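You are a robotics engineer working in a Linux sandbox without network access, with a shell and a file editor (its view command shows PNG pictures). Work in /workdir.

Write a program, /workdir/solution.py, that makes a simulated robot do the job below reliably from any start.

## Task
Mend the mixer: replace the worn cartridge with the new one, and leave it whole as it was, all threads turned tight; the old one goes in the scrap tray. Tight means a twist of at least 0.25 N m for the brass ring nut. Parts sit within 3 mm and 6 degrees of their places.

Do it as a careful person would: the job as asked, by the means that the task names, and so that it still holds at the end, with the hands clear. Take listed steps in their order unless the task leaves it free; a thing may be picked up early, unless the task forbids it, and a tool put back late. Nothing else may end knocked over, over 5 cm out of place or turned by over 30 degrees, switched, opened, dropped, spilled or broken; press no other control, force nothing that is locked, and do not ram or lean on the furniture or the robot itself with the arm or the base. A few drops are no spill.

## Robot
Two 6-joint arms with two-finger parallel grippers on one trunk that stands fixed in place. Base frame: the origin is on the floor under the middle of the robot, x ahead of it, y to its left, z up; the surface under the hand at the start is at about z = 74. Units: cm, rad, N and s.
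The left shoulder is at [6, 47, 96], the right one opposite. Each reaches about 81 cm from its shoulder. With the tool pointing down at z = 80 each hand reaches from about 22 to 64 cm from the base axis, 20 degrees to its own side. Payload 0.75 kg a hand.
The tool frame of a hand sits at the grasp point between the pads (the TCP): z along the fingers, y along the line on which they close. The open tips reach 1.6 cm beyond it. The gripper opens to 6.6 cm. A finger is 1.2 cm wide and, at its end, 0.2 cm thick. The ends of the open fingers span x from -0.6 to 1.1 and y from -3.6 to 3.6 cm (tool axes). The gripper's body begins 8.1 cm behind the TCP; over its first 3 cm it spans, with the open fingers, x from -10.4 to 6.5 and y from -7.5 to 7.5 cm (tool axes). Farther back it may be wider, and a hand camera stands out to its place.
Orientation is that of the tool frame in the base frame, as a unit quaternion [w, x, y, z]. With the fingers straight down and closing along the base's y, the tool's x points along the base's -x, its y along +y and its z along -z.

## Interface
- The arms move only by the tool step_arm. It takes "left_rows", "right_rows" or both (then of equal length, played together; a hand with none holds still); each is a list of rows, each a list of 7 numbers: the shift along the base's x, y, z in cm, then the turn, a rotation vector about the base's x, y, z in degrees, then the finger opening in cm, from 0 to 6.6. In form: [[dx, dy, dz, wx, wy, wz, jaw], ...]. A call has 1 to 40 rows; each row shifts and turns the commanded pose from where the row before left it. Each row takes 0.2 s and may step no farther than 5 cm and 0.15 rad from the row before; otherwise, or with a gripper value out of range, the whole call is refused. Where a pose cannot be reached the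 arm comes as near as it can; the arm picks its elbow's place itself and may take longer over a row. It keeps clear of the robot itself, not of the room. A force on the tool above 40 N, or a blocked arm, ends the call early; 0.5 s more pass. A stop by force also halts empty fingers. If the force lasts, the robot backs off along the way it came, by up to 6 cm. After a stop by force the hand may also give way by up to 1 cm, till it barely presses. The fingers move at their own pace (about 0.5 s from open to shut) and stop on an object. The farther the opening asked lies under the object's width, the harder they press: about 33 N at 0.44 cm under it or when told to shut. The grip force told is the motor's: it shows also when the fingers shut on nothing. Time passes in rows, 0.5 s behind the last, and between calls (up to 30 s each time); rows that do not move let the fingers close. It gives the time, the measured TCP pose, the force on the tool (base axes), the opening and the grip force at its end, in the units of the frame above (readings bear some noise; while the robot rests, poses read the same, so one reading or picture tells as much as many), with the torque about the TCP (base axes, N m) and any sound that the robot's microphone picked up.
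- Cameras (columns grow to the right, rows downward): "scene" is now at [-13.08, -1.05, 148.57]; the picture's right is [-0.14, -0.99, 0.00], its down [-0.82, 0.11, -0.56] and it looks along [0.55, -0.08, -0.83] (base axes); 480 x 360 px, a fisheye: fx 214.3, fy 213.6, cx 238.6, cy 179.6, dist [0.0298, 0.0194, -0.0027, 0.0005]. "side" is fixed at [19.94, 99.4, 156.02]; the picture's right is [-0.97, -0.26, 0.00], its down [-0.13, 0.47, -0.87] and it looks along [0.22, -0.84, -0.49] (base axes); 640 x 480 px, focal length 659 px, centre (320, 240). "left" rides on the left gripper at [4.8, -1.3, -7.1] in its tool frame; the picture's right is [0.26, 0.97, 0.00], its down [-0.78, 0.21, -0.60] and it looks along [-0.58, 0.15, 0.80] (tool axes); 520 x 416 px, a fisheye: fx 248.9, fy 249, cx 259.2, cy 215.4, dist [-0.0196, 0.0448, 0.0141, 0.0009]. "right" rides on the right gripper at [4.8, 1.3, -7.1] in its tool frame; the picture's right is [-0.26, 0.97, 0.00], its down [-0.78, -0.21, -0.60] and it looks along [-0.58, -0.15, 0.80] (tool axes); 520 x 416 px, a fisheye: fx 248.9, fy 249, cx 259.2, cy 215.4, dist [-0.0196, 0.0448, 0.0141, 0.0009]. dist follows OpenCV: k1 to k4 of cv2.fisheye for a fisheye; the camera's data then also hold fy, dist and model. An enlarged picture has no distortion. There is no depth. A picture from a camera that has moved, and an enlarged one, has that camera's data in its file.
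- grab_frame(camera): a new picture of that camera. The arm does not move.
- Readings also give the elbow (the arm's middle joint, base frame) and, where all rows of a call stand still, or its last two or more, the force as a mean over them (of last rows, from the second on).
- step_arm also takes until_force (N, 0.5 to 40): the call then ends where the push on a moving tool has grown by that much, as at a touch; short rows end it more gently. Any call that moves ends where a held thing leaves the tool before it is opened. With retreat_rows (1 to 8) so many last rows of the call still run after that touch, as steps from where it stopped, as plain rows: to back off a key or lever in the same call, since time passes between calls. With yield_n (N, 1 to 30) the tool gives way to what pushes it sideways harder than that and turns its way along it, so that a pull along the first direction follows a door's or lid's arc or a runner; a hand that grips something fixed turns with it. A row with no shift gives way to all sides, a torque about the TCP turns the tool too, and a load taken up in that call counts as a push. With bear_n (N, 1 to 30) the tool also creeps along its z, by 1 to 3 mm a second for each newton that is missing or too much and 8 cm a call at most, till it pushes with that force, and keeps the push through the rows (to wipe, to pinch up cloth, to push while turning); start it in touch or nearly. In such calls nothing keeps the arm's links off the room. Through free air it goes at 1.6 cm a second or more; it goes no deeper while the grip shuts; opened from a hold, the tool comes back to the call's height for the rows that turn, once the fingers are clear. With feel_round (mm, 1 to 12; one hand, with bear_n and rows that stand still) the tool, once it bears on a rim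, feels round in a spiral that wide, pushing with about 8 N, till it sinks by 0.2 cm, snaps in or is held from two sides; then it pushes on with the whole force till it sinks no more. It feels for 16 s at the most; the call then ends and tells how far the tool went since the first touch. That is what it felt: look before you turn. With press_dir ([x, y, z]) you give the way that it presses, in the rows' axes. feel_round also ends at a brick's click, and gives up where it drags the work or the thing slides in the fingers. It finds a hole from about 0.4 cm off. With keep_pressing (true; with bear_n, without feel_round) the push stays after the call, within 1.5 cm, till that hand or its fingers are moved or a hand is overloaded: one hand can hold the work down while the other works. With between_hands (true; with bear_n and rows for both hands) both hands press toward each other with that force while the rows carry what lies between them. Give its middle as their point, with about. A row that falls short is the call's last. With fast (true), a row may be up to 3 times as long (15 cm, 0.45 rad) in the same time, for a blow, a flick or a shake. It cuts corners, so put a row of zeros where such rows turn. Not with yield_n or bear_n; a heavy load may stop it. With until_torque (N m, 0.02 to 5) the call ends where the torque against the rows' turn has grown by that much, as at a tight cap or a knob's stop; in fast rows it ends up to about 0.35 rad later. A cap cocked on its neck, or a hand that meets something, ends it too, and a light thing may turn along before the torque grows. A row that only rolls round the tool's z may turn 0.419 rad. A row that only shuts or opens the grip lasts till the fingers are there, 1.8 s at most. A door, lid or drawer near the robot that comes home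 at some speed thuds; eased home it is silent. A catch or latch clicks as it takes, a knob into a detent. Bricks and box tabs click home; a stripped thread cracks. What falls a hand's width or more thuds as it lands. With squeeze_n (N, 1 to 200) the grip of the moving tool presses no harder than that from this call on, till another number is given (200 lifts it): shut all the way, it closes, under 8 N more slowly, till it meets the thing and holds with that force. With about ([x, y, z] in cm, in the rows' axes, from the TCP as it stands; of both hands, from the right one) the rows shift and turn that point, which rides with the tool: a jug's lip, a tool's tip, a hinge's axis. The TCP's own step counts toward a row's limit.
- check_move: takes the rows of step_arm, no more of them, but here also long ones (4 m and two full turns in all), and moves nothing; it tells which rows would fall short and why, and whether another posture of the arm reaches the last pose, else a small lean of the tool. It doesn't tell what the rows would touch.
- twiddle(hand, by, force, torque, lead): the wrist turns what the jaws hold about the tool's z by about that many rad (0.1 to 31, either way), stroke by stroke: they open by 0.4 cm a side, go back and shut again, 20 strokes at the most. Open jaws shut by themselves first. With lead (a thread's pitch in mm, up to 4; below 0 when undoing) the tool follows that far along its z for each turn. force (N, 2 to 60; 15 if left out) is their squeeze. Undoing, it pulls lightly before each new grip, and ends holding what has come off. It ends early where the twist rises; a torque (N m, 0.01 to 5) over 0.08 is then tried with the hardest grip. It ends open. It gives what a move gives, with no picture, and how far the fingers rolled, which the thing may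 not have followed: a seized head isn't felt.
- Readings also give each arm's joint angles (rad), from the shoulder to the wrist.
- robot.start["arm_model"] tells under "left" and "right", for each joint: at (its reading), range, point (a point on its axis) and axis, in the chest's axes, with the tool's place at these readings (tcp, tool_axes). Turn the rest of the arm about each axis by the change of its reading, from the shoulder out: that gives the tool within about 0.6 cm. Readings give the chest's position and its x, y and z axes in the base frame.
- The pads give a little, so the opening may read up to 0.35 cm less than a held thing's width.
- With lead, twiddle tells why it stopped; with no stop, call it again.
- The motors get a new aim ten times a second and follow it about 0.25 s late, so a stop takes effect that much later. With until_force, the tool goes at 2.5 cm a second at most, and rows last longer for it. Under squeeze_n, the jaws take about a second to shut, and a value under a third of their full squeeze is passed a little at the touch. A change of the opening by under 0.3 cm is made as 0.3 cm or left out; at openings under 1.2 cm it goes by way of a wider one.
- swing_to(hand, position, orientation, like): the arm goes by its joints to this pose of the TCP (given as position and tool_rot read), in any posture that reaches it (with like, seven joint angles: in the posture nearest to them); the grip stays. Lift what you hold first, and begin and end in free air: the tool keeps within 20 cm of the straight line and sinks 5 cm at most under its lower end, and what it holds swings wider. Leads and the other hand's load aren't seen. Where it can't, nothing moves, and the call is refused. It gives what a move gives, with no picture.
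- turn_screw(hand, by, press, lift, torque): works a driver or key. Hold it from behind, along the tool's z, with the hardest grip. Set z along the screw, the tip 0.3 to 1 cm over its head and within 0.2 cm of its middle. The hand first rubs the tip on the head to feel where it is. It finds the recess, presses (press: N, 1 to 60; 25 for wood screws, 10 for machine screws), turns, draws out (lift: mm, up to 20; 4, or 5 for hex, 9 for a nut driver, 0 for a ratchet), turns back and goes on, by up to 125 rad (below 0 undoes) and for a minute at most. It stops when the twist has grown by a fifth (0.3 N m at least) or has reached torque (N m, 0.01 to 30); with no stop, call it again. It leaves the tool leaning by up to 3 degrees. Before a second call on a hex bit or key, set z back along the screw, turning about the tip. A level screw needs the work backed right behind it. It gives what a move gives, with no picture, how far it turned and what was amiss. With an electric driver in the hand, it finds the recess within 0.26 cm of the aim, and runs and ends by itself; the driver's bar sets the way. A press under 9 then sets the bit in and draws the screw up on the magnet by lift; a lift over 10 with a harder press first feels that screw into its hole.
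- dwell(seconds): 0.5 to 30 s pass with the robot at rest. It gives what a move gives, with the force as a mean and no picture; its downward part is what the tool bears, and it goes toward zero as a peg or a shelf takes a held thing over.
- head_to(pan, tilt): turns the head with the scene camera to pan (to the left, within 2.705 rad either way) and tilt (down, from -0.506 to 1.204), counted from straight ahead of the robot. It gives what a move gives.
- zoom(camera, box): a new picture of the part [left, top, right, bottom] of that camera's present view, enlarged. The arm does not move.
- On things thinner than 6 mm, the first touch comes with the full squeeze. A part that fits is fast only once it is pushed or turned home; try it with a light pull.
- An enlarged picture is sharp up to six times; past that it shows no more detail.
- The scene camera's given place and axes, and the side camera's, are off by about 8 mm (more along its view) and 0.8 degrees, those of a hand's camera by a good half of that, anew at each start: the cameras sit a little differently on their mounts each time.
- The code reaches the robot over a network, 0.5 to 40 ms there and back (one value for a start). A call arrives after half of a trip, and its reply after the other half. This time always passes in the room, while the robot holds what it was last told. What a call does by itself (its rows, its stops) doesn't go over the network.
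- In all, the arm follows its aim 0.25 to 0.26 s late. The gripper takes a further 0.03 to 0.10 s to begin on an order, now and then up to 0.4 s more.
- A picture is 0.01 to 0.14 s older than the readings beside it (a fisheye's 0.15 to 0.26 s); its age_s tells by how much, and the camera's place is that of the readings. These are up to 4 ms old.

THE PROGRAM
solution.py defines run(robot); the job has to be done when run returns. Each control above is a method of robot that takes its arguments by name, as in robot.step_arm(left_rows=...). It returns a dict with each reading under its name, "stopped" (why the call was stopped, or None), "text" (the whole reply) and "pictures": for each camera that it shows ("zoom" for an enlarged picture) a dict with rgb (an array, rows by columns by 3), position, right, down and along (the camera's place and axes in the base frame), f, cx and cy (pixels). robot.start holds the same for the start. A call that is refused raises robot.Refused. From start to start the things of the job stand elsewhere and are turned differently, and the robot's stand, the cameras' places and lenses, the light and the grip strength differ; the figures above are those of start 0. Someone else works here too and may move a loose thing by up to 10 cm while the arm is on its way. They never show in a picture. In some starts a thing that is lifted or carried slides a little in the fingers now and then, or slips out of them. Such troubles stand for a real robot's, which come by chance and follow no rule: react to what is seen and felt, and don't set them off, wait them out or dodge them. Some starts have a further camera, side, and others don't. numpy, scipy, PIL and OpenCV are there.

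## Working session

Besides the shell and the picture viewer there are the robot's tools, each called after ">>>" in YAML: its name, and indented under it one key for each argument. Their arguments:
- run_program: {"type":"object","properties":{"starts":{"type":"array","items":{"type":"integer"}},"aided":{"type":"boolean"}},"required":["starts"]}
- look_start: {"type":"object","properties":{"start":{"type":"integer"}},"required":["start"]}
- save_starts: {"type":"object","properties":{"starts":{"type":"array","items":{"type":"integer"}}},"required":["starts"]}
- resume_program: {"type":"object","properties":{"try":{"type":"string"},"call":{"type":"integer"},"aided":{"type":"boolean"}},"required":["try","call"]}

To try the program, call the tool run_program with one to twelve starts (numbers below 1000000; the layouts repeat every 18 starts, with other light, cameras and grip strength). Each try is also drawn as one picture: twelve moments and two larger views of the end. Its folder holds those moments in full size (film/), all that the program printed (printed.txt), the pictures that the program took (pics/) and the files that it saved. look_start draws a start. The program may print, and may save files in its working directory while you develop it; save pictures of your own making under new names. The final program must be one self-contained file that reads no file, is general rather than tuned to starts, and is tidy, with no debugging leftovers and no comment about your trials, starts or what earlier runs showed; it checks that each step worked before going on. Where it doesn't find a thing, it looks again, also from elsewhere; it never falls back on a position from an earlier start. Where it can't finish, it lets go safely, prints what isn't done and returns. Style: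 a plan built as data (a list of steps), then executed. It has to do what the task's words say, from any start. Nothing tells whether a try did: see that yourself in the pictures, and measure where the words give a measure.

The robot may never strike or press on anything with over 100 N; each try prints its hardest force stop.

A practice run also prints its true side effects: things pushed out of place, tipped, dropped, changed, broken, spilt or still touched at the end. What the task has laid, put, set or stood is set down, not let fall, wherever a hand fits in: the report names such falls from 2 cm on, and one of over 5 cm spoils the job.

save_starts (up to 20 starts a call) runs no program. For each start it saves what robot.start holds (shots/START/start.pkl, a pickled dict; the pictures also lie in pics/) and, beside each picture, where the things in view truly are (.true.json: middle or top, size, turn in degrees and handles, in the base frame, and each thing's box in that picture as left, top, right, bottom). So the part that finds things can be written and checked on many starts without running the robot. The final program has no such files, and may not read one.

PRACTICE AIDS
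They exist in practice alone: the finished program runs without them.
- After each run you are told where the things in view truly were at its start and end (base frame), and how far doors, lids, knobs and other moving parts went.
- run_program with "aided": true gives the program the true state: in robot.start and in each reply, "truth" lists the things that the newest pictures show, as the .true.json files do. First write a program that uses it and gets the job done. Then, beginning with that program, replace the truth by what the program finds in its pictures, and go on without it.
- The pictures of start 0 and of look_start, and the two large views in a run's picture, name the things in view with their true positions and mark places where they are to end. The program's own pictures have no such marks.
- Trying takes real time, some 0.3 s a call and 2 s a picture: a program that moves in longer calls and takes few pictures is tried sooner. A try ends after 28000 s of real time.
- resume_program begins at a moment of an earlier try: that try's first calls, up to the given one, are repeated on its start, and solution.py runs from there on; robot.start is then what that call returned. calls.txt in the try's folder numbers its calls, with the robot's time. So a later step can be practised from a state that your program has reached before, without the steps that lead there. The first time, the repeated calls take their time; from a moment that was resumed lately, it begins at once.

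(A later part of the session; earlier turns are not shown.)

```bash
cd /workdir && cat src/d_arm.py
```

```text
# ---------------------------------------------------------------- the arms

JOINTS = [0, 1, 3, 4, 5, 6]
PLAY = np.radians([0.4, 1.9, 0.6, 0.4, 0.6, 0.4])      # each joint's dead band from friction
OPEN = 6.6
TIPS = 1.6                                             # the fingers' ends, along the tool's z
PAD = 0.25                                             # the pads' middle, along the tool's x


class Arm:
    """One arm, moved by the true pose of its tool.

    The joints' zero errors, the base's error and the camera's seat are learnt from pictures (a Kalman filter).
    """

    def __init__(self, robot, name):
        start, self.robot, self.name = robot.start, robot, name
        model, chest = start["arm_model"][name], np.array(start["chest position"])
        chest = frame(squared_up(start["chest axes"]), chest)
        self.zero, self.limits = np.array(model["at"])[JOINTS], np.array(model["range"])[JOINTS]
        self.points = apply(chest, np.array(model["point"])[JOINTS])
        self.axes = unit(np.array(model["axis"])[JOINTS]) @ chest[:3, :3].T
        self.tool = chest @ frame(squared_up(model["tool_axes"]), model["tcp"])
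        self.snapped = False
        self.note(start)
        self.seat = inv(self.read) @ View(start["pictures"][name]).told
        self.aim, self.slack, self.jaw = self.read, PLAY / 2, OPEN
        self.held, self.hold, self.width, self.strain, self.wide = None, None, 0.0, 0.0, None
        self.side = np.sign(self.points[0, 1])
        self.parking = upright((27, 44 * self.side, 106)) @ DOWN
        self.waiting = upright((36, 14 * self.side, 106), -45 * self.side) @ DOWN
        self.anchor, self.errors, self.learnt_at = np.eye(4), np.zeros(18), self.joints
        self.stretch = norm(self.wrist(self.forward(np.radians([0, 0, 26, 0, 0, 0]))[0]))
        self.cov = np.diag(np.r_[np.radians([2.5, 2, 2.5, 5, 3.5, 4]) ** 2,
                                 np.diag(spread((1.2, 1.2, 0.5), (0.2, 0.2, 2.0))), np.diag(spread(0.55, 0.35))])

    # -- kinematics

    def forward(self, joints):
        pose, points, axes = np.eye(4), [], []
        for angle, point, axis in zip(joints - self.zero, self.points, self.axes):
            points.append(apply(pose, point))
            axes.append(pose[:3, :3] @ axis)
            rot = turn(axis * angle)
            pose = pose @ frame(rot, point - rot @ point)
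        pose, axes = pose @ self.tool, np.array(axes)
        return pose, np.r_[np.cross(axes, pose[:3, 3] - np.array(points)).T, axes.T]

    def inverse(self, goal, joints):
        """Joint angles for a pose, near the given ones; None if there are none."""
        for _ in range(60):
            pose, rates = self.forward(joints)
            miss = np.r_[goal[:3, 3] - pose[:3, 3], turn_of(goal[:3, :3] @ pose[:3, :3].T)]
            if abs(miss).max() < 1e-5:
                return joints
            step = np.linalg.lstsq(rates, miss, rcond=1e-7)[0]
            joints = joints + step * min(1.0, 0.35 / abs(step).max())
            joints[2] = max(joints[2], 0.05)
        return None

    def base(self, errors):
        return self.anchor @ twist(errors[6:12]) @ inv(self.anchor)

    def true_pose(self, joints, errors=None):
        errors = self.errors if errors is None else errors
        return self.base(errors) @ self.forward(joints + errors[:6])[0]

    def joints_for(self, pose, near=None):
        joints = self.inverse(inv(self.base(self.errors)) @ pose, (self.joints if near is None else near) + self.errors[:6])
        return None if joints is None else joints - self.errors[:6]

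    def posture(self, pose):
        """Joint angles for a pose however far off, with the wrist bent the usual way; None if there are none."""
        joints = self.joints_for(pose, self.zero)
        if joints is None:
            return None
        if wrap(joints[4], 2 * np.pi) < 0:
            joints[3:] = joints[3:] * [1, -1, 1] + [np.pi, 0, np.pi]
        return self.joints_for(pose, wrap(joints, 2 * np.pi))

    def effort(self, pose):
        """How near the wrist's joints are to their ends in a pose, from 0 to 1."""
        joints = self.posture(pose) if self.spare(pose) > 3 else None
        return np.inf if joints is None else (abs(np.degrees(joints[3:]) - [0, 70, 0]) / [170, 50, 170]).max()

    def wrist(self, poses):
        """Where the wrist is from the shoulder, for poses of the tool."""
        wrist = inv(self.tool) @ np.r_[self.points[4], 1]
        return (inv(self.base(self.errors)) @ poses @ wrist)[..., :3] - self.points[1]

    def spare(self, poses):
        """How many cm farther the arm could reach, with the elbow still bent and the shoulder off its stop."""
        wrist, (upper, fore) = self.wrist(poses), np.diff(self.points[[1, 2, 4]], axis=0)
        slope = np.arcsin(unit(upper)[2]) + self.zero[1] - self.limits[1, 1] + np.radians(4)
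        out, up = norm(wrist[..., :2], axis=-1) - norm(upper) * np.cos(slope), wrist[..., 2] - norm(upper) * np.sin(slope)
        return np.minimum(self.stretch - norm(wrist, axis=-1), np.where(up < 0, norm(fore) - np.hypot(out, up), 9))

    def bearing(self, poses):
        wrist = self.wrist(poses)
        return np.degrees(np.arctan2(wrist[..., 1], wrist[..., 0]))

    def askew(self, poses):
        """The hand's turn about the vertical, from the middle of the wrist's range."""
        return wrap(heading(poses @ DOWN) - self.bearing(poses))

    def facing(self, at, askew=0.0, tilt=0.0):
        """The tool at a point, tilted away from the shoulder and then turned."""
        return upright(at, self.bearing(upright(at) @ DOWN) + askew) @ pitch(-tilt) @ DOWN

    def within_reach(self, pose):
        for _ in range(80):
            if self.spare(pose) > 0:
                break
            pose = shift(*-0.5 * unit(self.wrist(pose)[:2])) @ pose
        return pose

    def eye(self, errors=None):
        """The camera's pose in the tool's axes."""
        return self.seat @ twist((self.errors if errors is None else errors)[12:])

    @property
    def pose(self):
        return self.true_pose(self.joints)

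    def note(self, reply):
        w, x, y, z = reply[self.name + "_tool_rot"]
        self.read = frame(Rotation.from_quat([x, y, z, w]).as_matrix(), reply[self.name + "_position"])
        rough = np.array(reply[self.name + "_joint angles"])[JOINTS]
        joints = self.inverse(self.read, rough)
        self.joints = rough if joints is None or abs(joints - rough).max() > 0.03 else joints
        self.gap, self.push = reply[self.name + "_finger_gap"], reply[self.name + "_ft_force"][2]
        self.twist = reply[self.name + "_wrist_torque"][2]
        self.snapped |= "snap" in reply["text"]

    # -- learning from pictures

    def rates(self, pose_of):
        """How a pose that depends on the errors moves with them, as a twist in its own axes."""
        back = inv(pose_of(self.errors))
        return np.array([untwist(back @ pose_of(self.errors + step)) for step in 1e-5 * np.eye(18)]).T * 1e5

    def learn(self, pose_of, found, loose=spread(0.015, 0.06)):
        """Take in a fit of something whose pose in the camera's axes is pose_of(errors), give or take loose."""
        noise, before = inv(found.info + inv(spread(30.0, 200.0))) + loose, self.errors
        for _ in range(3):
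            rates = self.rates(pose_of)
            gain = self.cov @ rates.T @ inv(rates @ self.cov @ rates.T + noise)
            miss = untwist(inv(pose_of(self.errors)) @ found.pose) + rates @ (self.errors - before)
            self.errors = before + gain @ miss
        kept = np.eye(18) - gain @ rates
        self.cov = kept @ self.cov @ kept.T + gain @ noise @ gain.T

    def look(self):
        """A picture from the hand, once that is at rest."""
        for _ in range(4):
            before = self.read
            self.note(self.robot.dwell(seconds=0.6))
            if norm((self.read - before)[:3, 3]) < 0.035:
                break
        self.check_hold()
        moved = abs(self.joints - self.learnt_at)[:5].sum()
        self.cov[:6, :6] += np.diag(np.radians([0.1, 0.2, 0.25, 0.3, 0.3, 0.3]) ** 2) * (0.03 + min(moved, 1.0))
        self.learnt_at = self.joints
        self.wide = self.placed(View(self.robot.grab_frame(camera=self.name)["pictures"][self.name]))
        return self.wide

    def enlarge(self, points):
        view = View(self.robot.zoom(camera=self.name, box=self.wide.box(points, 80))["pictures"]["zoom"])
        return self.placed(view, inv(self.wide.told) @ view.told)

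    def placed(self, view, swivel=np.eye(4)):
        """The view with its true pose, and with the fingers left out."""
        view.swivel, view.hidden = swivel, view.rim
        view.pose = self.camera(view, self.errors)
        for hull in finger_hulls(self.gap):
            view.hide(apply(inv(self.eye() @ swivel), hull), 3)
        return view

    def camera(self, view, errors):
        return self.true_pose(self.joints, errors) @ self.eye(errors) @ view.swivel

    def learn_seat(self, view):
        """Learn from the fingers how the camera sits on the hand."""
        def pose_of(errors):
            return inv(self.eye(errors))
        rates, view.hidden = self.rates(pose_of), view.rim
        found = fit(view, pose_of(self.errors), rates @ self.cov @ rates.T + spread(0.02, 0.05), finger_shape(self.gap))
        if found.share > 0.55:
            self.learn(pose_of, found)
        self.placed(view)
        return found.share > 0.55

    def doubt(self, view, pose):
        """The covariance of a known pose as the camera sees it."""
        rates = self.rates(lambda errors: inv(self.camera(view, errors)) @ pose)
        return 2 * rates @ self.cov @ rates.T

    def learn_place(self, view, mixer, shape, dots=None):
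        """Learn from the mixer where the hand is; dots are the pixels of the lever's dots."""
        guess, cov = inv(view.pose) @ mixer, self.doubt(view, mixer) + spread(0.04, 0.15)
        if dots is not None:
            guess, cov = pinned(view, guess, cov, DOTS + UP * LEVER.home, dots, 1.0)
        found = fit(view, guess, cov, shape)
        good = found.score > 25 and found.share > 0.35
        if good:
            self.learn(lambda errors: inv(self.camera(view, errors)) @ mixer, found)
            view.pose = self.camera(view, self.errors)
        return good

    def learn_level(self, view, found):
        """Learn from a thing that stands on the table how high the hand is and how it leans."""
        pose = stood(view, found.pose)
        self.learn(lambda errors: inv(self.camera(view, errors)) @ pose, found, spread((20, 20, 0.1), (0.6, 0.6, 90)))
        view.pose = self.camera(view, self.errors)

    def measure_hold(self, view):
        """See where the held part sits in the fingers."""
        part, play = self.held, spread((0.25, 0.25, 0.25), (3, 3, 5 if self.held.period else 0.1))
        self.placed(view)
        slid = [inv(self.eye()) @ shift(z=cm) @ self.hold for cm in (0, 0.6, 1.2)]
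        rough = best_fit(view, slid, carry(play, shift(z=part.grip)), part.shape)
        close, found = closer(self, view, part, rough)
        if found.share < CLEAR:
            raise Trouble("the %s is not seen in the hand as it should be" % part.name)
        self.hold = self.eye() @ close.swivel @ found.pose

    def has(self, part):
        """True if the hand holds this part from its top."""
        return self.held is part and lean(inv(self.hold) @ DOWN) < 40

    def check_hold(self):
        if self.held and self.gap < max(self.width - 0.7, 0.4 * self.width):
            part, self.held = self.held, None
            raise Trouble("the %s slipped out of the hand" % part.name)

    # -- moving

    def play(self, rows, **options):
        """One step_arm call; the aim and the slack in the joints are kept track of."""
        before, aim = self.joints, self.aim
        rows = [[float(v) for v in row] for row in rows]
        reply = self.robot.step_arm(**{self.name + "_rows": rows}, **options)
        self.note(reply)
        self.jaw = rows[-1][6]
        halted = reply["stopped"] or "out of reach" in reply["text"]
        if halted:
            self.aim, self.slack, self.strain = self.read, PLAY / 2, 0.0
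        self.check_hold()
        if halted and options:
            return reply
        if halted:
            raise Trouble("the %s arm was stopped: %s" % (self.name, reply["stopped"] or "out of reach"))
        for row in rows:
            self.aim = frame(turn(np.radians(row[3:6])) @ self.aim[:3, :3], self.aim[:3, 3] + row[:3])
        old, new = self.inverse(aim, before), self.inverse(self.aim, self.joints)
        if old is not None and new is not None:
            self.slack = np.clip(self.slack + new - old - (self.joints - before), 0, PLAY)
        return reply

    def rows_to(self, aims, pace, jaw=None, last=None):
        rows, last = [], self.aim if last is None else last
        for aim in aims:
            step, swing = aim[:3, 3] - last[:3, 3], np.degrees(turn_of(aim[:3, :3] @ last[:3, :3].T))
            count = int(max(norm(step) / pace, norm(swing) / 8.4)) + 1
            rows += [[*step / count, *swing / count, self.jaw if jaw is None else jaw]] * count
            last = aim
        return rows

    def aim_for(self, joints, way):
        """The aim that brings the joints to these angles, coming the given way."""
        lag = self.inverse(self.aim, self.joints)
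        lag = np.zeros(6) if lag is None else lag - self.joints
        wanted = np.where(way > 0, PLAY, 0)
        return self.forward(joints + lag + (wanted - self.slack) * np.clip(abs(way) / 0.0015 - 0.4, 0, 0.9))[0]

    def joints_along(self, poses):
        path = [self.joints]
        for pose in poses:
            path.append(self.joints_for(pose, path[-1]))
            if path[-1] is None:
                raise Trouble("a pose is out of the %s arm's reach" % self.name)
        return path

    def go(self, *poses, pace=2.5, jaw=None):
        """Move through true poses, along straight lines."""
        path = self.joints_along(between([self.pose, *poses], 0.9 * max(pace, 2.5)))
        rows = self.rows_to([self.aim_for(b, b - a) for a, b in zip(path, path[1:])], pace, jaw)
        self.strain = 0.0
        for first in range(0, len(rows), 40):
            self.play(rows[first:first + 40])

    def swing(self, pose):
        """Move to a pose by the joints, high up in free air."""
        self.go(*map(self.true_pose, np.linspace(self.joints, self.posture(pose), 12)[1:]))

    def settle(self, pose, tip=0.0, within=0.04, tries=7):
        """Bring the tool finely down to a true pose; tip is how far along the tool the point lies that counts.

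        The joints stick and slip at a crawl, so the same brisk way down is repeated with a better aim.
        """
        _, goal, top = self.joints_along([pose, shift(z=2.6) @ pose])
        way = np.copysign(np.maximum(abs(goal - top), 1.6 * PLAY), goal - top)
        way[1:3] = abs(way[1:3])        # shoulder and elbow both come from above
        self.go(self.true_pose(goal - way))
        aim = self.inverse(self.aim_for(goal, way), goal)
        for done in range(tries):
            top, end = self.forward(aim - way - np.copysign(PLAY, way))[0], self.forward(aim)[0]
            self.play(self.rows_to([top], 1.5) + [[0] * 6 + [self.jaw]] + self.rows_to([end], 0.9, last=top))
            if self.is_at(pose, tip, within):
                return
            aim = aim + (goal - self.joints) * (0.9 if done < 2 else 0.6)

    def is_at(self, pose, tip, within):
        miss = (self.pose - pose) @ [0, 0, tip, 1]
        return norm(miss[:2]) < within and abs(miss[2]) < 0.25 and apart(self.pose, pose)[1] < 0.4 + 8 * within

    def is_near(self, tools):
        return np.array([distance < 9 and angle < 6 for distance, angle in map(partial(apart, self.pose), tools)])

    def lower(self, cm):
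        """Go straight on down; what the tool falls short of that is kept as strain."""
        before, aim, count = self.pose, self.inverse(self.aim, self.joints), int(abs(cm) / 0.6) + 1
        now, *path = self.joints_along(shift(z=-cm * k / count) @ before for k in range(1, count + 1))
        self.play(self.rows_to([self.forward(aim + joints - now)[0] for joints in path], 5))
        self.strain += cm - (before - self.pose)[2, 3]

    def over(self, pose):
        return (self.pose - pose)[2, 3]

    def lower_to(self, pose, beyond=0.0):
        self.lower(self.over(pose) - self.strain + beyond)

    def sink(self, pose, step=0.5):
        """Go on down to a pose, step by step, unless something is in the way. True if the tool gets there."""
        light = max(self.push, 4.0) + 4.5
        while self.over(pose) > 0.2 and self.strain < 0.6 and self.push < light:
            self.lower(min(self.over(pose) + 0.1, step))
            step = 0.5
        return self.over(pose) <= 0.2

    def bear_down(self, pose, most):
        """Push on down till a snap is heard, the push has grown to most or the tool has passed a pose."""
        while not self.snapped and self.push < most and self.strain < 4 and self.over(pose) > 0:
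            self.lower(0.4)

    def ease(self):
        if self.strain > 0.3:
            self.lower(-self.strain)

    def roll(self, degrees, pace=8, **options):
        """Turn the downward tool about the pads' middle, counter-clockwise as seen from above."""
        count = int(abs(degrees) / pace) + 1
        aims = [self.aim @ shift(PAD) @ spin(-degrees * k / count) @ shift(-PAD) for k in range(1, count + 1)]
        return self.play(self.rows_to(aims, 5), **options)

    def roll_round(self, centre, askew):
        """Roll the open hand to a turn, with the pads' middle at centre.

        Rolling shakes the joints loose, so that the hand sinks; the aim makes up for that.
        """
        for swing in (0, 35, 35, 35):
            if swing:
                self.roll(-np.sign(askew) * swing)
            self.roll(askew - self.askew(self.pose))
            miss = centre - apply(self.pose, (PAD, 0, 0))
            self.play([[*0.8 * miss, 0, 0, 0, self.jaw]])
            if norm(miss[:2]) < 0.25 and abs(miss[2]) < 0.4:
                return

    def grip(self, jaw):
        if jaw > 0:
            self.held = None
        self.play([[0] * 6 + [jaw]] * 2)

    def shut_on(self, part, width):
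        self.grip(0)
        self.width = width
        if not -0.45 < self.gap - width < 0.25:
            raise Trouble("the fingers did not close on the %s" % part.name)
```

```bash
cd /workdir && cat src/e_bench.py
```

```text
# ---------------------------------------------------------------- the table, and room on it

LIFT = 3.0              # the open hand waits so far over a grip
LEAFLET_LEAN = 0.5      # cm back for each cm up
TILTS = (0, 15, 28)     # a tilted hand reaches farther
TILT_COST = 0.07
HANDS_APART = 0.9       # cm between two hands that hold one part
CELL = 2.0              # cm between the poses of a route


def hand_boxes(jaw, part=None, hold=None):
    """Opposite corners of boxes round the hand and what it holds, in the tool's axes."""
    boxes = [((2.0, -4.5, -10.0), (7.0, 4.5, -5.2)), ((-10.4, -7.5, -20.0), (7.5, 7.5, -8.1))]
    for back, front, thick, low, high in ((-1.0, 1.4, 1.1, -0.5, 1.6), (-2.0, 2.4, 2.4, -3.0, -0.5), (-3.5, 3.2, 3.2, -8.1, -3.0)):
        boxes += [((back, y, low), (front, y + thick, high)) for y in (jaw / 2, -jaw / 2 - thick)]
    for points in part.skin(0.1) if part else []:
        boxes.append((apply(hold, points).min(0), apply(hold, points).max(0)))
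    return np.array(boxes)


def opening(width):
    return min(width + 2.1, OPEN)


def grip_on(part, tilt=0.0):
    """The tool's pose in the axes of the part that it takes."""
    return shift(z=part.grip - 0.8 + 0.006 * tilt) @ pitch(-tilt) @ DOWN @ shift(x=-PAD, z=-0.8)


def grips_on(part, tilt):
    """The same from all sides that suit the part."""
    return np.array([spin(yaw) @ grip_on(part, tilt) for yaw in range(0, 360, 180 if part is LEVER else 15)])


def pinches_on(part):
    """The tool's poses in the axes of a fallen part that it may pick up, each with the part's width there."""
    ways = [(grip, part.width) for tilt in (-20, -10, 0, 10, 20, 28) for grip in grips_on(part, tilt)]
    for pads, width in part.pinches:
        for tilt in range(-90, 270, 15):
            tools = [pads @ spin(yaw) @ pitch(-tilt) @ DOWN @ shift(x=-PAD, z=-0.8)
                     for yaw in range(0, 360, 180 if part is LEVER else 10)]
            ways += [(tool, width) for tool in tools if tool[2, 2] > -0.25]
    return ways


def gaps(tools, boxes, points):
    """For poses of the tool, the least distance from boxes that ride with it to points; 4 cm at most."""
    least = []
    for tool in tools:
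        local = (points - tool[:3, 3]) @ tool[:3, :3]
        local = local[((local > boxes.min((0, 1)) - 4) & (local < boxes.max((0, 1)) + 4)).all(1)]
        outside = np.maximum(np.maximum(boxes[:, :1] - local, local - boxes[:, 1:]), 0)
        least.append(np.sqrt((outside ** 2).sum(-1).min(initial=16)))
    return np.array(least)


def second_grip(part, first, width, tilt):
    """The grip on a part that keeps farthest from a hand that holds it with the first one, and how far."""
    steps = np.stack(np.meshgrid(*[np.linspace(0, 1, 7)] * 3), -1).reshape(-1, 3)
    hand = apply(first, np.vstack([low + steps * (high - low) for low, high in hand_boxes(width)]))
    grips = grips_on(part, tilt)
    room = np.min([gaps(grips, hand_boxes(jaw), hand) for jaw in (part.width, opening(part.width))], axis=0)
    return grips[room.argmax()], room.max()


def poses_at(spots, yaws):
    """Upright poses, by spot and yaw."""
    poses = np.tile([spin(yaw) for yaw in yaws], (len(spots), 1, 1, 1))
    poses[..., :3, 3] = np.array(spots)[:, None]
    return poses


class Bench:
    """Where the things are, and where a hand fits in."""

    def __init__(self, mixer, borders, leaflet):
        self.mixer, self.borders, self.leaflet = mixer, borders, leaflet
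        self.seated = {part: part.home for part in (WORN, NUT, DOME, LEVER)}
        self.places, self.last, self.fallen = {}, {}, set()

    def pose(self, part):
        return self.mixer @ shift(z=self.seated[part]) if part in self.seated else self.places[part]

    def knows(self, part):
        return part in self.seated or part in self.places

    def forget(self, part):
        if self.knows(part):
            self.last[part] = self.pose(part)
        self.seated.pop(part, None)
        self.places.pop(part, None)
        self.fallen.discard(part)

    def on_axis(self, pose):
        """True if a pose is up on the mixer."""
        at = (inv(self.mixer) @ pose)[:3, 3]
        return norm(at[:2]) < 4 and at[2] > 8

    def jaw(self, part, width):
        """How far the fingers open to take a part."""
        if self.on_axis(self.pose(part)):
            return OPEN
        return opening(width - 0.7 * (part in self.fallen))

    def things(self, but=None):
        return [(MIXER, self.mixer)] + [(part, self.pose(part)) for part in (*self.seated, *self.places) if part is not but]

    def hide_others(self, view, part):
        for thing, pose in self.things(part):
            view.hide_part(thing, pose)

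    def inland(self, spots):
        """How far points lie from the table's edges."""
        return np.min([-apply(inv(border), spots)[..., 0] for border in self.borders], axis=0)

    def obstacles(self, but=None):
        return np.vstack([apply(pose, np.vstack(part.skin(0.1))) for part, pose in self.things(but)])

    def room(self, tools, boxes, points, floor=TABLE):
        """For poses of the tool, the least distance from boxes that ride with it to points, the floor or the leaflet."""
        corners = np.array([[x, y, z, 1] for box in boxes for x in box[:, 0] for y in box[:, 1] for z in box[:, 2]])
        planes = [np.r_[UP, -floor]]
        if self.leaflet is not None:
            planes.append(unit(np.array([-1, 0, LEAFLET_LEAN, 0])) @ inv(self.leaflet))
        return np.minimum(gaps(tools, boxes, points), [(planes @ tool @ corners.T).min() for tool in tools])

    def merits(self, arm, tools, boxes, but, turned=(10, 125)):
        """How well poses of the tool suit an arm; minus infinity where they don't.

        A hand that leans by less than the first of turned may be askew by the second.
        """
        askew, leans, points = abs(arm.askew(tools)), lean(tools @ DOWN), self.obstacles(but)
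        spare = np.minimum(arm.spare(tools), arm.spare(shift(z=LIFT + 2.6) @ tools))
        usable = (spare > 0) & (askew < np.where(leans < turned[0], turned[1], 35)) & (leans < 36)
        heights = (0, 2.5, 5) if leans.max(initial=0) > 10 else (0,)
        room = np.min([self.room(shift(z=up) @ tools[usable], boxes, points, 0) for up in heights], 0)
        merit = np.full(usable.shape, -np.inf)
        merit[usable] = np.where(room > 0.5, np.interp(room, (0.5, 0.9, 2.3), (-2.5, 1.35, 3.45)), -np.inf)
        return merit + np.interp(spare, (0, 0.5, 2.5), (-3, 0.2, 1)) - 0.006 * askew

    def best_grip(self, arm, part, tilts):
        """The best pose of the tool to take a part in, and the part's width there; None if there is none."""
        if part in self.fallen:
            return self.best_pinch(arm, part)
        pose, options = self.pose(part), []
        pose = pose if part is LEVER else upright(pose[:3, 3])
        boxes = hand_boxes(opening(part.width))[:2 if part in self.seated else None]
        for tilt in tilts:
            tools = pose @ grips_on(part, tilt)
            options += zip(self.merits(arm, tools, boxes, part) - TILT_COST * tilt + arm.is_near(tools), tools)
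        merit, tool = max(options, key=lambda option: option[0])
        return (tool, part.width) if merit > -np.inf else None

    def best_pinch(self, arm, part):
        """The same for a fallen part: from its top, or else so that the other hand can take it from there."""
        pose, ways, options = self.pose(part), pinches_on(part), []
        ground = apply(pose, part.skin(0.1)[0])[:, 2].min()
        for width in {width for _, width in ways}:
            jaw, tools = self.jaw(part, width), pose @ np.array([grip for grip, wide in ways if wide == width])
            tips = np.array([[x, y, TIPS, 1] for x in (-0.1, 0.86) for y in (-jaw / 2, jaw / 2)])
            tools = tools[(tools @ tips.T)[:, 2].min(1) > ground - 0.25]
            boxes = hand_boxes(jaw)[:2 if self.on_axis(pose) else None]
            merit = self.merits(arm, tools, boxes, part, (24, 160)) + arm.is_near(tools)
            merit -= TILT_COST * lean(tools @ DOWN) + 10 * abs(tools[:, 2, 1])
            options += [(one, tool, width) for one, tool in zip(merit, tools) if one > -np.inf]
        for _, tool, width in sorted(options, key=lambda option: -option[0]):
            if lean(inv(pose) @ tool @ DOWN) < 40 or second_grip(part, inv(pose) @ tool, width, 0)[1] > HANDS_APART:
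                return tool, width
        return None

    def setting_merits(self, arm, part, grip, spots, pull=0.0):
        """The best pose to set a part down in at each spot, and its merit; pull draws it to the arm's own side."""
        poses = poses_at(spots, np.arange(0, 360, 15))
        merit = self.merits(arm, poses @ grip, hand_boxes(opening(part.width), part, inv(grip)), part)
        merit += pull * arm.side * (poses @ np.r_[part.skin()[-1].mean(0), 1])[..., 1]
        return poses[np.arange(len(spots)), merit.argmax(1)], merit.max(1)

    def best_spot(self, arm, part, grip, taker=None, tilts=(0,)):
        """The merit and pose of the best place on the table for a part held with a grip, where the taker can get it."""
        steps, radius = np.arange(-32, 32.1, 1.2), part.bars[0][2]
        spots = self.mixer[:3, 3] + [[x, y, 0] for x in steps for y in steps if 10 < np.hypot(x, y) < 32]
        inland = self.inland(spots) - radius
        free = norm(spots[:, None, :2] - self.obstacles(part)[:, :2], axis=-1).min(1) - radius
        keep = (inland > 1.4) & (free > 1.2)
        poses, merit = self.setting_merits(arm, part, grip, spots[keep], 0.0 if taker else 0.13)
        merit += (np.interp(inland, (0, 3.5, 8), (0, 2.8, 4)) + 0.5 * np.minimum(free, 3.5))[keep]
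        if taker:
            merit += np.max([self.setting_merits(taker, part, grip_on(part, tilt), spots[keep])[1] - TILT_COST * tilt
                             for tilt in tilts], axis=0)
        return merit.max(), poses[merit.argmax()]

    def tray_spot(self, arm, grip):
        """A pose in the tray for the worn cartridge, held with a grip; None if there is none."""
        offsets = np.array([[x, y, TRAY_FLOOR] for x in (-2, -1, 0, 1, 2) for y in (-1.2, 0, 1.2)])
        tray = self.places.pop(TRAY)
        poses, merit = self.setting_merits(arm, WORN, grip, apply(tray, offsets))
        self.places[TRAY] = tray
        merit = merit - 0.4 * norm(offsets[:, :2], axis=1)
        return poses[merit.argmax()] if np.isfinite(merit).any() else None

    def route(self, arm, goal, jaw):
        """Poses to go through to a goal, clear of everything; a held part is carried low."""
        start, boxes = arm.pose, hand_boxes(arm.gap if arm.held else jaw, arm.held, arm.hold)
        swing = arm.askew(goal) + arm.bearing(goal) - arm.askew(start) - arm.bearing(start)
        levels = round((goal - start)[2, 3] / CELL)
        end = shift(z=-levels * CELL) @ goal
        track = [start, *between([start, frame((spin(swing / 2) @ start)[:3, :3], (start + end)[:3, 3] / 2), end], CELL)]
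        points = self.obstacles()
        least = min(0.8, self.room([start, goal], boxes, points).min() - 0.2)

        def tool(step, level):
            return goal if (step, level) == (len(track) - 1, levels) else arm.within_reach(shift(z=level * CELL) @ track[step])

        @lru_cache(None)
        def cost(step, level):
            pose = tool(step, level)
            room = self.room([pose], boxes, points)[0]
            if room < least or pose[2, 3] > max(114, start[2, 3] + 1):
                return np.inf
            if arm.held:
                return 1 + 0.25 * ((pose @ arm.hold)[2, 3] - TABLE) + 3 * max(2.5 - room, 0) ** 2
            return 1 + max(3.5 - room, 0) ** 2

        way = cheapest_way(cost, (0, 0), (len(track) - 1, levels))
        if way is None:
            raise Trouble("the %s arm finds no free way" % arm.name)
        return [tool(*cell) for cell in way[1:]]
```

```bash
cd /workdir && cat src/f_job.py
```

```text
# ---------------------------------------------------------------- the job

STROKE = 90             # the wrist turns the nut from so many degrees on one side to as many on the other
TIGHT = 0.55            # N m as read; the reading holds some friction
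MEETING = (37, 0, 110)  # where one hand passes a part to the other
AREAS = [((47, -20), 26), ((47, 0), 26), ((47, 20), 26)]      # middles and half widths of what lies within reach


def fitting_tilts(part):
    """A part that has to be turned to the mixer is held with the fingers straight down."""
    return TILTS[:1] if part.period else TILTS


class Job:
    def __init__(self, robot):
        self.robot, self.arms = robot, [Arm(robot, name) for name in ("right", "left")]
        self.head = self.bench = self.main = None

    # -- getting about

    def park(self, arm):
        if apart(arm.pose, arm.parking)[0] > 5:
            arm.go(*(self.bench.route(arm, arm.parking, arm.jaw) if self.bench else [arm.parking]), pace=3)

    def travel(self, arm, goal, jaw=OPEN):
        for other in self.arms:
            if other is not arm:
                self.park(other)
        arm.go(*self.bench.route(arm, goal, jaw), pace=3, jaw=None if arm.held else jaw)

    def rise(self, arm, cm, pace=1.0):
        arm.go(arm.within_reach(shift(z=cm) @ arm.pose), pace=pace)

    def let_go(self, arm, jaw=OPEN):
        arm.ease()
        arm.grip(jaw)
        self.rise(arm, LIFT + 1)

    # -- looking

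    def survey(self):
        """Find the mixer and the table's edges."""
        for arm in self.arms:
            self.park(arm)
        self.head = Head(self.robot)
        mixer = self.find_mixer()
        at, view = mixer[:3, 3], self.head.first
        front = nearest_border(view, at, 180, 4, (-35, 35), -LIGHT / 0.2)
        if front is None:
            raise Trouble("the table's edge is not seen")
        sides = [nearest_border(view, at, way, 4, (-15, 15), -LIGHT / 0.2) for way in (-90, 90)]
        leaflet = nearest_border(view, at + [-3, 25, 0], 0, 24, (-25, 25), BLUE / 0.09)
        self.bench = Bench(mixer, [edge for edge in (front, *sides, leaflet) if edge is not None], leaflet)
        self.arms.sort(key=lambda arm: norm(arm.points[1] - at))
        self.main = self.arms[0]

    def find_mixer(self):
        shape = mixer_shape({part: part.home for part in (WORN, NUT, DOME, LEVER)})
        for middle, half in AREAS:
            view = self.head.look(np.array([*middle, TABLE + 8]), half)
            for lever in lever_guesses(view, np.array([*middle, TABLE + LEVER.home]), half):
                guess, cov = inv(view.pose) @ lever @ shift(z=-LEVER.home), spread((2, 2, 0.8), (0.8, 0.8, 8))
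                dots = view.project(apply(lever, DOTS))
                found = fit(view, *pinned(view, guess, cov, DOTS + UP * LEVER.home, dots, 1.0), shape)
                if found.share > 0.45:
                    return stood(view, found.pose)
        raise Trouble("the mixer is not seen")

    def calibrate(self):
        """Let each hand learn its true place from a few views of the mixer."""
        mixer, shape = self.bench.mixer, mixer_shape(self.bench.seated)
        for arm in self.arms[::-1]:
            arm.anchor, good = mixer, 0
            tilt, turns = (0, (0, 55, -55, 25, -25, 90)) if arm is self.main else (25, (0, 25, -25, 10, -10, 35))
            for askew in turns:
                self.travel(arm, arm.within_reach(arm.facing(apply(mixer, (0, 0, 24 if good else 27)), askew, tilt)))
                view = arm.look()
                if arm.learn_seat(view):
                    levers = [] if good else lever_guesses(view, apply(mixer, UP * LEVER.home), 10)
                    options = [view.project(apply(lever, DOTS)) for lever in levers] + [None]
                    good += any(arm.learn_place(view, mixer, shape, dots) for dots in options)
                if good == 3:
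                    break
            else:
                raise Trouble("the %s hand's camera does not see the mixer" % arm.name)

    def sight_mixer(self, arm, doubtful=None):
        view = arm.look()
        if arm.held:
            view.hide_part(arm.held, arm.pose @ arm.hold)
        if not arm.learn_place(view, self.bench.mixer, mixer_shape(self.bench.seated, doubtful)):
            raise Trouble("the mixer does not look as it should")
        return view

    def sight(self, camera, part, middle=None, half=14):
        """Look for a part on the table, round middle or its last place. True if it is found."""
        last = self.bench.places.get(part)
        middle, hand = last[:3, 3] if middle is None else middle, camera is not self.head
        view = camera.look() if hand else camera.look(middle, half)
        self.bench.hide_others(view, part)
        if hand and camera.held:
            view.hide_part(camera.held, camera.pose @ camera.hold)
        options = [guess for guess in guesses(view, part, middle, half) if self.bench.inland(guess[:3, 3]) > -1][:4]
        if last is not None:
            options.sort(key=lambda guess: apart(guess, last)[0])
            options.insert(sum(apart(guess, last)[0] < 2.5 for guess in options), last)
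        cov = spread((0.7, 0.7, 0.4), (1.5, 1.5, 15 if part.period else 0.1))
        for guess in options:
            rough = best_fit(view, [inv(view.pose) @ guess @ spin(yaw) for yaw in part.yaws], cov, part.shape)
            if rough.share < 0.25 or rough.score < 10:
                continue
            close, found = closer(camera, view, part, rough)
            if found.share < CLEAR or not right_colour(close, found, part):
                continue
            if hand and part is NEW:
                found = lugs_sorted_out(close, found)
            if hand and part is not TRAY:
                camera.learn_level(close, found)
            self.bench.places[part] = stood(close, found.pose)
            return True
        return False

    def search(self, part):
        """Look for a part all over the table: with the head, then with the hands."""
        self.bench.forget(part)
        for arm in self.arms:
            self.park(arm)
        if any(self.sight(self.head, part, np.array([*middle, TABLE]), half) for middle, half in AREAS):
            return
        for arm in self.arms:
            for far, side in ((35, 0), (50, 0), (50, -12), (35, 14)):
                at = np.array([far, side * arm.side, TABLE])
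                self.travel(arm, arm.within_reach(arm.facing(at + 26 * UP)))
                if self.sight(arm, part, at, 22):
                    return
        raise Trouble("the %s is not seen" % part.name)

    def sight_fallen(self, arm, part):
        """Look anew at a fallen part. True if it is still there."""
        view, pose = arm.look(), self.bench.places[part]
        rough = fit(view, inv(view.pose) @ pose, spread(0.45, (4, 4, 6 if part.period else 0.1)), part.any_way)
        close, found = closer(arm, view, part, rough, part.any_way)
        if found.share > CLEAR:
            self.bench.places[part] = close.pose @ found.pose
        return found.share > CLEAR

    def look_over(self, part, at):
        """Look from above for a part that lies any way near a point. True if it is found."""
        bench, above = self.bench, np.array([*at[:2], TABLE + 24])
        arm = max(self.arms, key=lambda arm: min(arm.spare(arm.facing(above)), 0))
        if arm.spare(arm.facing(above)) < -22:
            return False
        self.travel(arm, arm.within_reach(arm.facing(above)))
        arm.look()
        view = arm.enlarge(at + 9 * np.array([[1, 0, 0], [-1, 0, 0], [0, 1, 0], [0, -1, 0]]))
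        if bench.on_axis(upright(at)):
            levels = part.home + np.array([0.2, 1.2, 2.4, 4.0])
        else:
            bench.hide_others(view, part)
            levels = [0, BLOCK[2]][:1 + (norm((at - bench.mixer[:3, 3])[:2]) < 14)]
        rough = any_lie(view, part, at, levels)
        if rough.share < 0.33 or not right_colour(view, rough, part):
            return False
        close, found = closer(arm, view, part, rough, part.any_way)
        if found.share < 0.33:
            return False
        pose = close.pose @ found.pose
        if lean(pose) < 8 and pose[2, 3] < TABLE + 1.5:
            bench.places[part] = stood(close, found.pose)
        else:
            bench.places[part] = pose
            bench.fallen.add(part)
        return True

    def search_fallen(self, part):
        """Look for a part that may have fallen: where it was, wherever the table has changed, and on the mixer."""
        bench = self.bench
        bench.forget(part)
        for arm in self.arms:
            self.park(arm)
        self.robot.dwell(seconds=2)
        view, last = self.head.look(*WORKPLACE), bench.last[part][:3, 3]
        bench.hide_others(view, part)
        points = [at for at in self.head.changes(view) if bench.inland(at) > -2][:6]
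        points.insert(2, bench.mixer[:3, 3] + UP * (part.home + 2))
        if not any(self.look_over(part, at) for at in points + [last] * (last[2] < TABLE + 8)):
            raise Trouble("the %s is not seen" % part.name)

    def locate(self, part):
        if self.bench.knows(part) or any(arm.held is part for arm in self.arms):
            return
        if part.lies and part in self.bench.last:
            self.search_fallen(part)
        else:
            self.search(part)

    # -- taking and setting down

    def sight_again(self, arm, part):
        if part in self.bench.seated:
            self.sight_mixer(arm)
        elif part in self.bench.fallen:
            return self.sight_fallen(arm, part) or self.search_fallen(part)
        else:
            return self.sight(arm, part) or self.search(part)
        return True

    def reach_for(self, arm, part, tilts=(0,)):
        """Bring the open fingers round a part, wherever it is. Gives its width between them."""
        seen = False
        for _ in range(7):
            grip = self.bench.best_grip(arm, part, tilts)
            if grip is None:
                raise Trouble("the %s hand cannot get at the %s" % (arm.name, part.name))
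            (tool, width), fallen = grip, part in self.bench.fallen
            ready = shift(z=LIFT + fallen) @ tool
            if seen and arm.is_at(ready, 0, 0.25 if fallen else 0.15):
                (arm.sink if fallen else arm.lower_to)(tool)
                return width
            distance, angle = apart(arm.pose, ready)
            if seen and distance < 5 and angle < 10:
                arm.settle(ready, within=0.08)
            else:
                self.travel(arm, arm.within_reach(shift(z=2.6) @ ready), self.bench.jaw(part, width))
            seen = self.sight_again(arm, part)
        raise Trouble("the hand does not come to rest over the %s" % part.name)

    def pick_up(self, arm, part, tilts=(0,)):
        """Take a part and lift it straight up: off the table, or clear of the mixer."""
        width = self.reach_for(arm, part, tilts)
        pose = self.bench.pose(part)
        self.bench.forget(part)
        arm.shut_on(part, width)
        arm.held, arm.hold = part, inv(arm.pose) @ pose
        if self.bench.on_axis(pose):
            self.rise(arm, max((self.clear_of_mixer() - pose)[2, 3], 2), pace=0.5)
        else:
            self.rise(arm, 3.5)
            if arm.has(part):
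                arm.measure_hold(arm.look())

    def clear_of_mixer(self):
        """The pose of a part that hangs clear over the mixer's axis."""
        top = max([MIXER.bars[1][1][2]] + [z + part.skin()[-1][:, 2].max() for part, z in self.bench.seated.items()])
        return self.bench.mixer @ shift(z=top + 2)

    def take_out(self, part, tilts=(0,)):
        if part is NUT:
            self.unscrew()
        self.pick_up(self.main, part, tilts)

    def set_down(self, arm, pose):
        """Stand the held part in a pose on the table or in the tray."""
        part = arm.held
        self.travel(arm, shift(z=3.2) @ pose @ inv(arm.hold))
        arm.measure_hold(arm.look())
        tool = pose @ inv(arm.hold)
        arm.settle(shift(z=0.8) @ tool, tip=part.grip, within=0.25, tries=3)
        arm.lower_to(tool, 0.1)
        while arm.strain < 0.25 and arm.over(tool) > -0.6:
            arm.lower(0.25)
        self.bench.places[part] = upright([*(arm.pose @ arm.hold)[:2, 3], TABLE], heading(pose))
        self.let_go(arm, opening(part.width))

    def set_aside(self, arm, taker=None, tilts=(0,)):
        part = arm.held
        merit, pose = self.bench.best_spot(arm, part, inv(arm.hold), taker, tilts)
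        if merit == -np.inf:
            raise Trouble("there is no room on the table for the %s" % part.name)
        self.set_down(arm, pose)
        if not self.sight(arm, part):
            self.search(part)

    def relay_tilts(self, arm, part, taker, tilts):
        """The tilts with which an arm can stand a part where the taker can get it."""
        return (tilt for tilt in TILTS if self.bench.best_spot(arm, part, grip_on(part, tilt), taker, tilts)[0] > -np.inf)

    def fetch(self, taker, part, tilts):
        """Get a part into the taker's hand, by way of the table if the taker cannot have it as it is."""
        self.locate(part)
        if part in self.bench.fallen:
            arm = next((arm for arm in self.arms if self.bench.best_pinch(arm, part)), taker)
            self.pick_up(arm, part)
        for arm in self.arms:
            if arm.held is part:
                self.set_aside(arm if arm.has(part) else self.hand_over(arm, taker, tilts), taker, tilts)
        if self.bench.best_grip(taker, part, tilts) is None:
            for tilt, arm in ((tilt, arm) for tilt in TILTS for arm in self.arms):
                if (self.bench.best_grip(arm, part, [tilt]) is not None
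                        and self.bench.best_spot(arm, part, grip_on(part, tilt), taker, tilts)[0] > -np.inf):
                    self.pick_up(arm, part, [tilt])
                    self.set_aside(arm, taker, tilts)
                    break
        self.pick_up(taker, part, tilts)

    # -- righting a fallen part

    def hand_over(self, giver, taker, tilts):
        """Pass a part that is held from its side or foot to the other hand, which takes it from its top."""
        part, other = giver.held, self.arms[giver is self.arms[0]]
        tilt = next(self.relay_tilts(other, part, taker, tilts), 0)
        own = inv(giver.hold)
        grip = second_grip(part, own, giver.width, tilt)[0]
        across = Rotation.align_vectors([[0, other.side, 0]], [own[:3, 2] - grip[:3, 2]])[0].as_matrix()
        meeting = min((shift(*MEETING) @ pitch(degrees) @ frame(across) for degrees in range(0, 360, 20)),
                      key=lambda pose: max(giver.effort(pose @ own), other.effort(pose @ grip)))
        self.travel(giver, giver.waiting)
        other.grip(opening(part.width))
        try:
            giver.swing(meeting @ own)
            other.swing(meeting @ grip @ shift(z=-9))
            hold = self.close_in(other, part, giver.pose @ giver.hold, grip)
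            other.shut_on(part, part.width)
            giver.grip(opening(giver.width))
            other.held, other.hold = part, hold
        finally:
            self.separate(giver, other)
        return other

    def close_in(self, arm, part, pose, grip):
        """Bring the open fingers round a part that the other hand holds out. Gives the part's pose in the tool's axes."""
        cov = spread(0.7, (5, 5, 12 if part.period else 0.1))
        for back in (5, 2.5, 2.5, 2.5):
            view = arm.look()
            rough = best_fit(view, [inv(view.pose) @ pose @ spin(yaw) for yaw in part.yaws], cov, part.any_way)
            close, found = closer(arm, view, part, rough, part.any_way)
            if found.share < CLEAR:
                raise Trouble("the %s hand does not see the %s in the other one" % (arm.name, part.name))
            seen = close.pose @ found.pose
            grip = grip if part is LEVER else spin(heading(inv(seen) @ pose)) @ grip
            pose, cov = seen, spread(0.3, (2, 2, 5 if part.period else 0.1))
            if norm((inv(pose @ grip) @ arm.pose)[:3, 3] + 2.5 * UP) < 0.3:
                break
            arm.go(pose @ grip @ shift(z=-back), pace=1)
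        arm.go(pose @ grip, pace=1)
        return inv(arm.pose) @ pose

    def separate(self, *arms):
        """Take the hands apart, the empty one first, and point them down again."""
        for arm in sorted(arms, key=lambda arm: arm.held is not None):
            if not arm.held:
                arm.grip(arm.jaw or opening(arm.gap))
                arm.go(arm.pose @ shift(z=-7 * (arm.pose[1, 3] * arm.side < 6)), pace=1.5)
            arm.swing(arm.waiting if arm.held else arm.parking)

    # -- the nut

    def grip_nut(self, askew):
        self.main.grip(OPEN)
        self.main.roll_round(apply(self.bench.pose(NUT), UP * NUT.grip), askew)
        self.main.shut_on(NUT, NUT.width)

    def leave_nut(self):
        self.main.grip(OPEN)
        self.rise(self.main, LIFT + 1)

    def unscrew(self):
        """Undo the nut till it has risen out of its thread and then follows a light pull."""
        arm, seated = self.main, self.bench.seated
        self.reach_for(arm, NUT)
        for _ in range(14):
            self.grip_nut(-STROKE)
            arm.roll(2 * STROKE)
            seated[NUT] = min(seated[NUT] + PITCH * 2 * STROKE / 360, NUT.home + THREAD + 0.1)
            if seated[NUT] > NUT.home + THREAD + 0.05 and self.comes_up():
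                seated[NUT] = NUT.home + THREAD
                return self.leave_nut()
        raise Trouble("the ring nut does not come off")

    def comes_up(self):
        arm, start = self.main, self.main.pose
        self.rise(arm, 0.8)
        risen = arm.over(start)
        arm.go(start)
        return risen > 0.35

    def screw_home(self):
        arm, seated = self.main, self.bench.seated
        self.reach_for(arm, NUT)
        for stroke in range(12):
            self.grip_nut(STROKE)
            push = 0.8 if stroke < 2 else 0.0
            arm.lower(push)
            if arm.roll(-2 * STROKE, 6, until_torque=0.3)["stopped"]:
                if self.tighten():
                    seated[NUT] = NUT.home
                    return self.leave_nut()
            else:
                arm.lower(-push)
                seated[NUT] = max(seated[NUT] - PITCH * 2 * STROKE / 360, NUT.home)
        raise Trouble("the ring nut does not come tight")

    def tighten(self):
        arm = self.main
        for _ in range(20):
            arm.roll(-1.5)
            if arm.twist > TIGHT:
                return True
        return False

    # -- fitting

    def enter(self, part):
        """Lead the held part onto the mixer till it has passed where they meet. Gives the tool's pose for home."""
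        arm = self.main
        yaws = np.arange(0, 360, part.period or 10)
        yaw = min(yaws, key=lambda yaw: abs(arm.askew(self.bench.mixer @ spin(yaw) @ inv(arm.hold))))
        self.travel(arm, arm.within_reach(self.clear_of_mixer() @ spin(yaw) @ inv(arm.hold)))
        for _ in range(10):
            arm.measure_hold(self.sight_mixer(arm))
            home = self.bench.mixer @ shift(z=part.home) @ spin(yaw) @ inv(arm.hold)
            ready = shift(z=part.meets + 0.45) @ home
            if not arm.is_at(ready, part.grip, part.play):
                arm.settle(ready, part.grip, 0.7 * part.play)
            elif arm.sink(shift(z=max(part.meets - 1.3, 0.5)) @ home, 1.0):
                return home
            else:
                arm.ease()
                self.rise(arm, 1 - arm.over(ready))
        raise Trouble("the %s does not go onto the mixer" % part.name)

    def push_in(self, home):
        """Lower the cartridge to its seat, feeling for the notches if the lugs miss them."""
        arm = self.main
        arm.sink(home)
        for degrees in (3, -6, 9, -12, 6):
            if arm.over(home) > 0.22:
                arm.lower_to(home, 0.2)
                arm.roll(degrees, 1.5)
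        if arm.over(home) > 0.22:
            raise Trouble("the cartridge's lugs do not go into the notches")
        arm.lower_to(home, 0.3)

    def press_on(self, part):
        """Press a part that sits loosely on the mixer home, with the fingertips on its top."""
        arm, grip = self.main, self.bench.best_grip(self.main, part, (0,))
        if grip is None:
            raise Trouble("the hand cannot get over the %s" % part.name)
        tool = shift(z=part.top + TIPS - part.grip) @ grip[0]
        self.travel(arm, arm.within_reach(shift(z=3.5) @ tool), 2.6)
        self.sight_mixer(arm, part)
        arm.settle(shift(z=1.0) @ tool, within=0.15)
        arm.bear_down(shift(z=-0.6) @ tool, 35)
        arm.ease()
        self.rise(arm, 2.5)
        arm.grip(OPEN)
        if not arm.snapped:
            raise Trouble("the %s does not snap home" % part.name)

    def check_seat(self, part):
        arm, home = self.main, self.bench.mixer @ shift(z=part.home)
        view = self.sight_mixer(arm, part)
        shape = seated_shape(part)
        rough = fit(view, inv(view.pose) @ home, spread((0.06, 0.06, 0.3), (1, 1, 4 if part.period else 0.1)), shape)
        close, found = closer(arm, view, part, rough, shape)
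        off = inv(home) @ close.pose @ found.pose
        if found.share < CLEAR or norm(off[:3, 3]) > 0.25 or abs(heading(off)) > 5:
            self.bench.seated[part] += max(off[2, 3], 0)
            raise Trouble("the %s does not sit in its place" % part.name)

    # -- the plan's steps

    def take_off(self, part):
        def merit(tilt):
            return self.bench.best_spot(self.main, part, grip_on(part, tilt))[0] - TILT_COST * tilt
        if part in self.bench.seated:
            self.take_out(part, [max(fitting_tilts(part), key=merit)])
        if not self.main.has(part):
            self.fetch(self.main, part, fitting_tilts(part))
        self.set_aside(self.main)

    def scrap(self, part):
        if part in self.bench.seated:
            self.take_out(part)
        self.locate(TRAY)
        arm = next((arm for arm in self.arms if arm.has(part)), None)
        if arm is None or self.bench.tray_spot(arm, inv(arm.hold)) is None:
            able = {arm: [tilt for tilt in TILTS if self.bench.tray_spot(arm, grip_on(part, tilt)) is not None]
                    for arm in self.arms}
            arm = min(self.arms, key=lambda arm: min(able[arm], default=90))
            if not able[arm]:
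                raise Trouble("no hand reaches the scrap tray")
            self.fetch(arm, part, able[arm])
        for _ in range(4):
            pose = self.bench.tray_spot(arm, inv(arm.hold))
            if pose is None:
                raise Trouble("the %s hand does not reach the scrap tray" % arm.name)
            tray = self.bench.places[TRAY]
            self.travel(arm, arm.within_reach(shift(z=6) @ pose @ inv(arm.hold)))
            if not self.sight(arm, TRAY):
                self.search(TRAY)
            elif apart(tray, self.bench.places[TRAY])[0] < 0.7:
                return self.set_down(arm, pose)
        raise Trouble("the scrap tray does not stay in one place")

    def put_on(self, part):
        arm = self.main
        if part in self.bench.seated:
            self.take_out(part)
        if not arm.has(part):
            self.fetch(arm, part, fitting_tilts(part))
        arm.snapped = False
        home = self.enter(part)
        if part is NEW:
            self.push_in(home)
        elif part is NUT:
            arm.lower_to(shift(z=THREAD) @ home, 0.2)
        else:
            arm.lower_to(home, 0.3)
            arm.bear_down(shift(z=-0.15) @ home, 16)
        self.bench.seated[part] = part.home + THREAD * (part is NUT)
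        self.let_go(arm)
        if part is NUT:
            self.screw_home()
        elif part is not NEW and not arm.snapped:
            self.press_on(part)
        self.check_seat(part)

    def withdraw(self):
        for arm in self.arms:
            if arm.held:
                self.set_aside(arm)
            self.park(arm)

    def recover(self):
        """After a step has failed: take the hands straight up, out of whatever they are at."""
        for arm in self.arms:
            if self.bench and apart(arm.pose, arm.parking)[0] > 5:
                arm.ease()
                if not arm.held:
                    arm.grip(OPEN)
                self.rise(arm, np.clip(TABLE + 24 - arm.pose[2, 3], 0, 5))


PLAN = [
    ("find the mixer", Job.survey),
    ("find the new cartridge", Job.locate, NEW),
    ("find the scrap tray", Job.locate, TRAY),
    ("calibrate the hands", Job.calibrate),
    ("take the lever off", Job.take_off, LEVER),
    ("take the dome cover off", Job.take_off, DOME),
    ("take the ring nut off", Job.take_off, NUT),
    ("put the worn cartridge in the scrap tray", Job.scrap, WORN),
    ("put the new cartridge in", Job.put_on, NEW),
    ("screw the ring nut on", Job.put_on, NUT),
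    ("press the dome cover on", Job.put_on, DOME),
    ("press the lever on", Job.put_on, LEVER),
    ("take the hands away", Job.withdraw),
]
TRIES = 6


def attempt(job, name, step, *things):
    for _ in range(TRIES):
        try:
            step(job, *things)
            return True
        except (Trouble, job.robot.Refused) as trouble:
            print("%s: %s" % (name, trouble))
        try:
            job.recover()
        except (Trouble, job.robot.Refused) as trouble:
            print("backing off: %s" % trouble)
    return False


def run(robot):
    job = Job(robot)
    for done, step in enumerate(PLAN):
        if not attempt(job, *step):
            attempt(job, *PLAN[-1])
            print("Not done:", "; ".join(name for name, *_ in PLAN[done:-1] or PLAN[-1:]))
            return
    print("The mixer is mended.")
```

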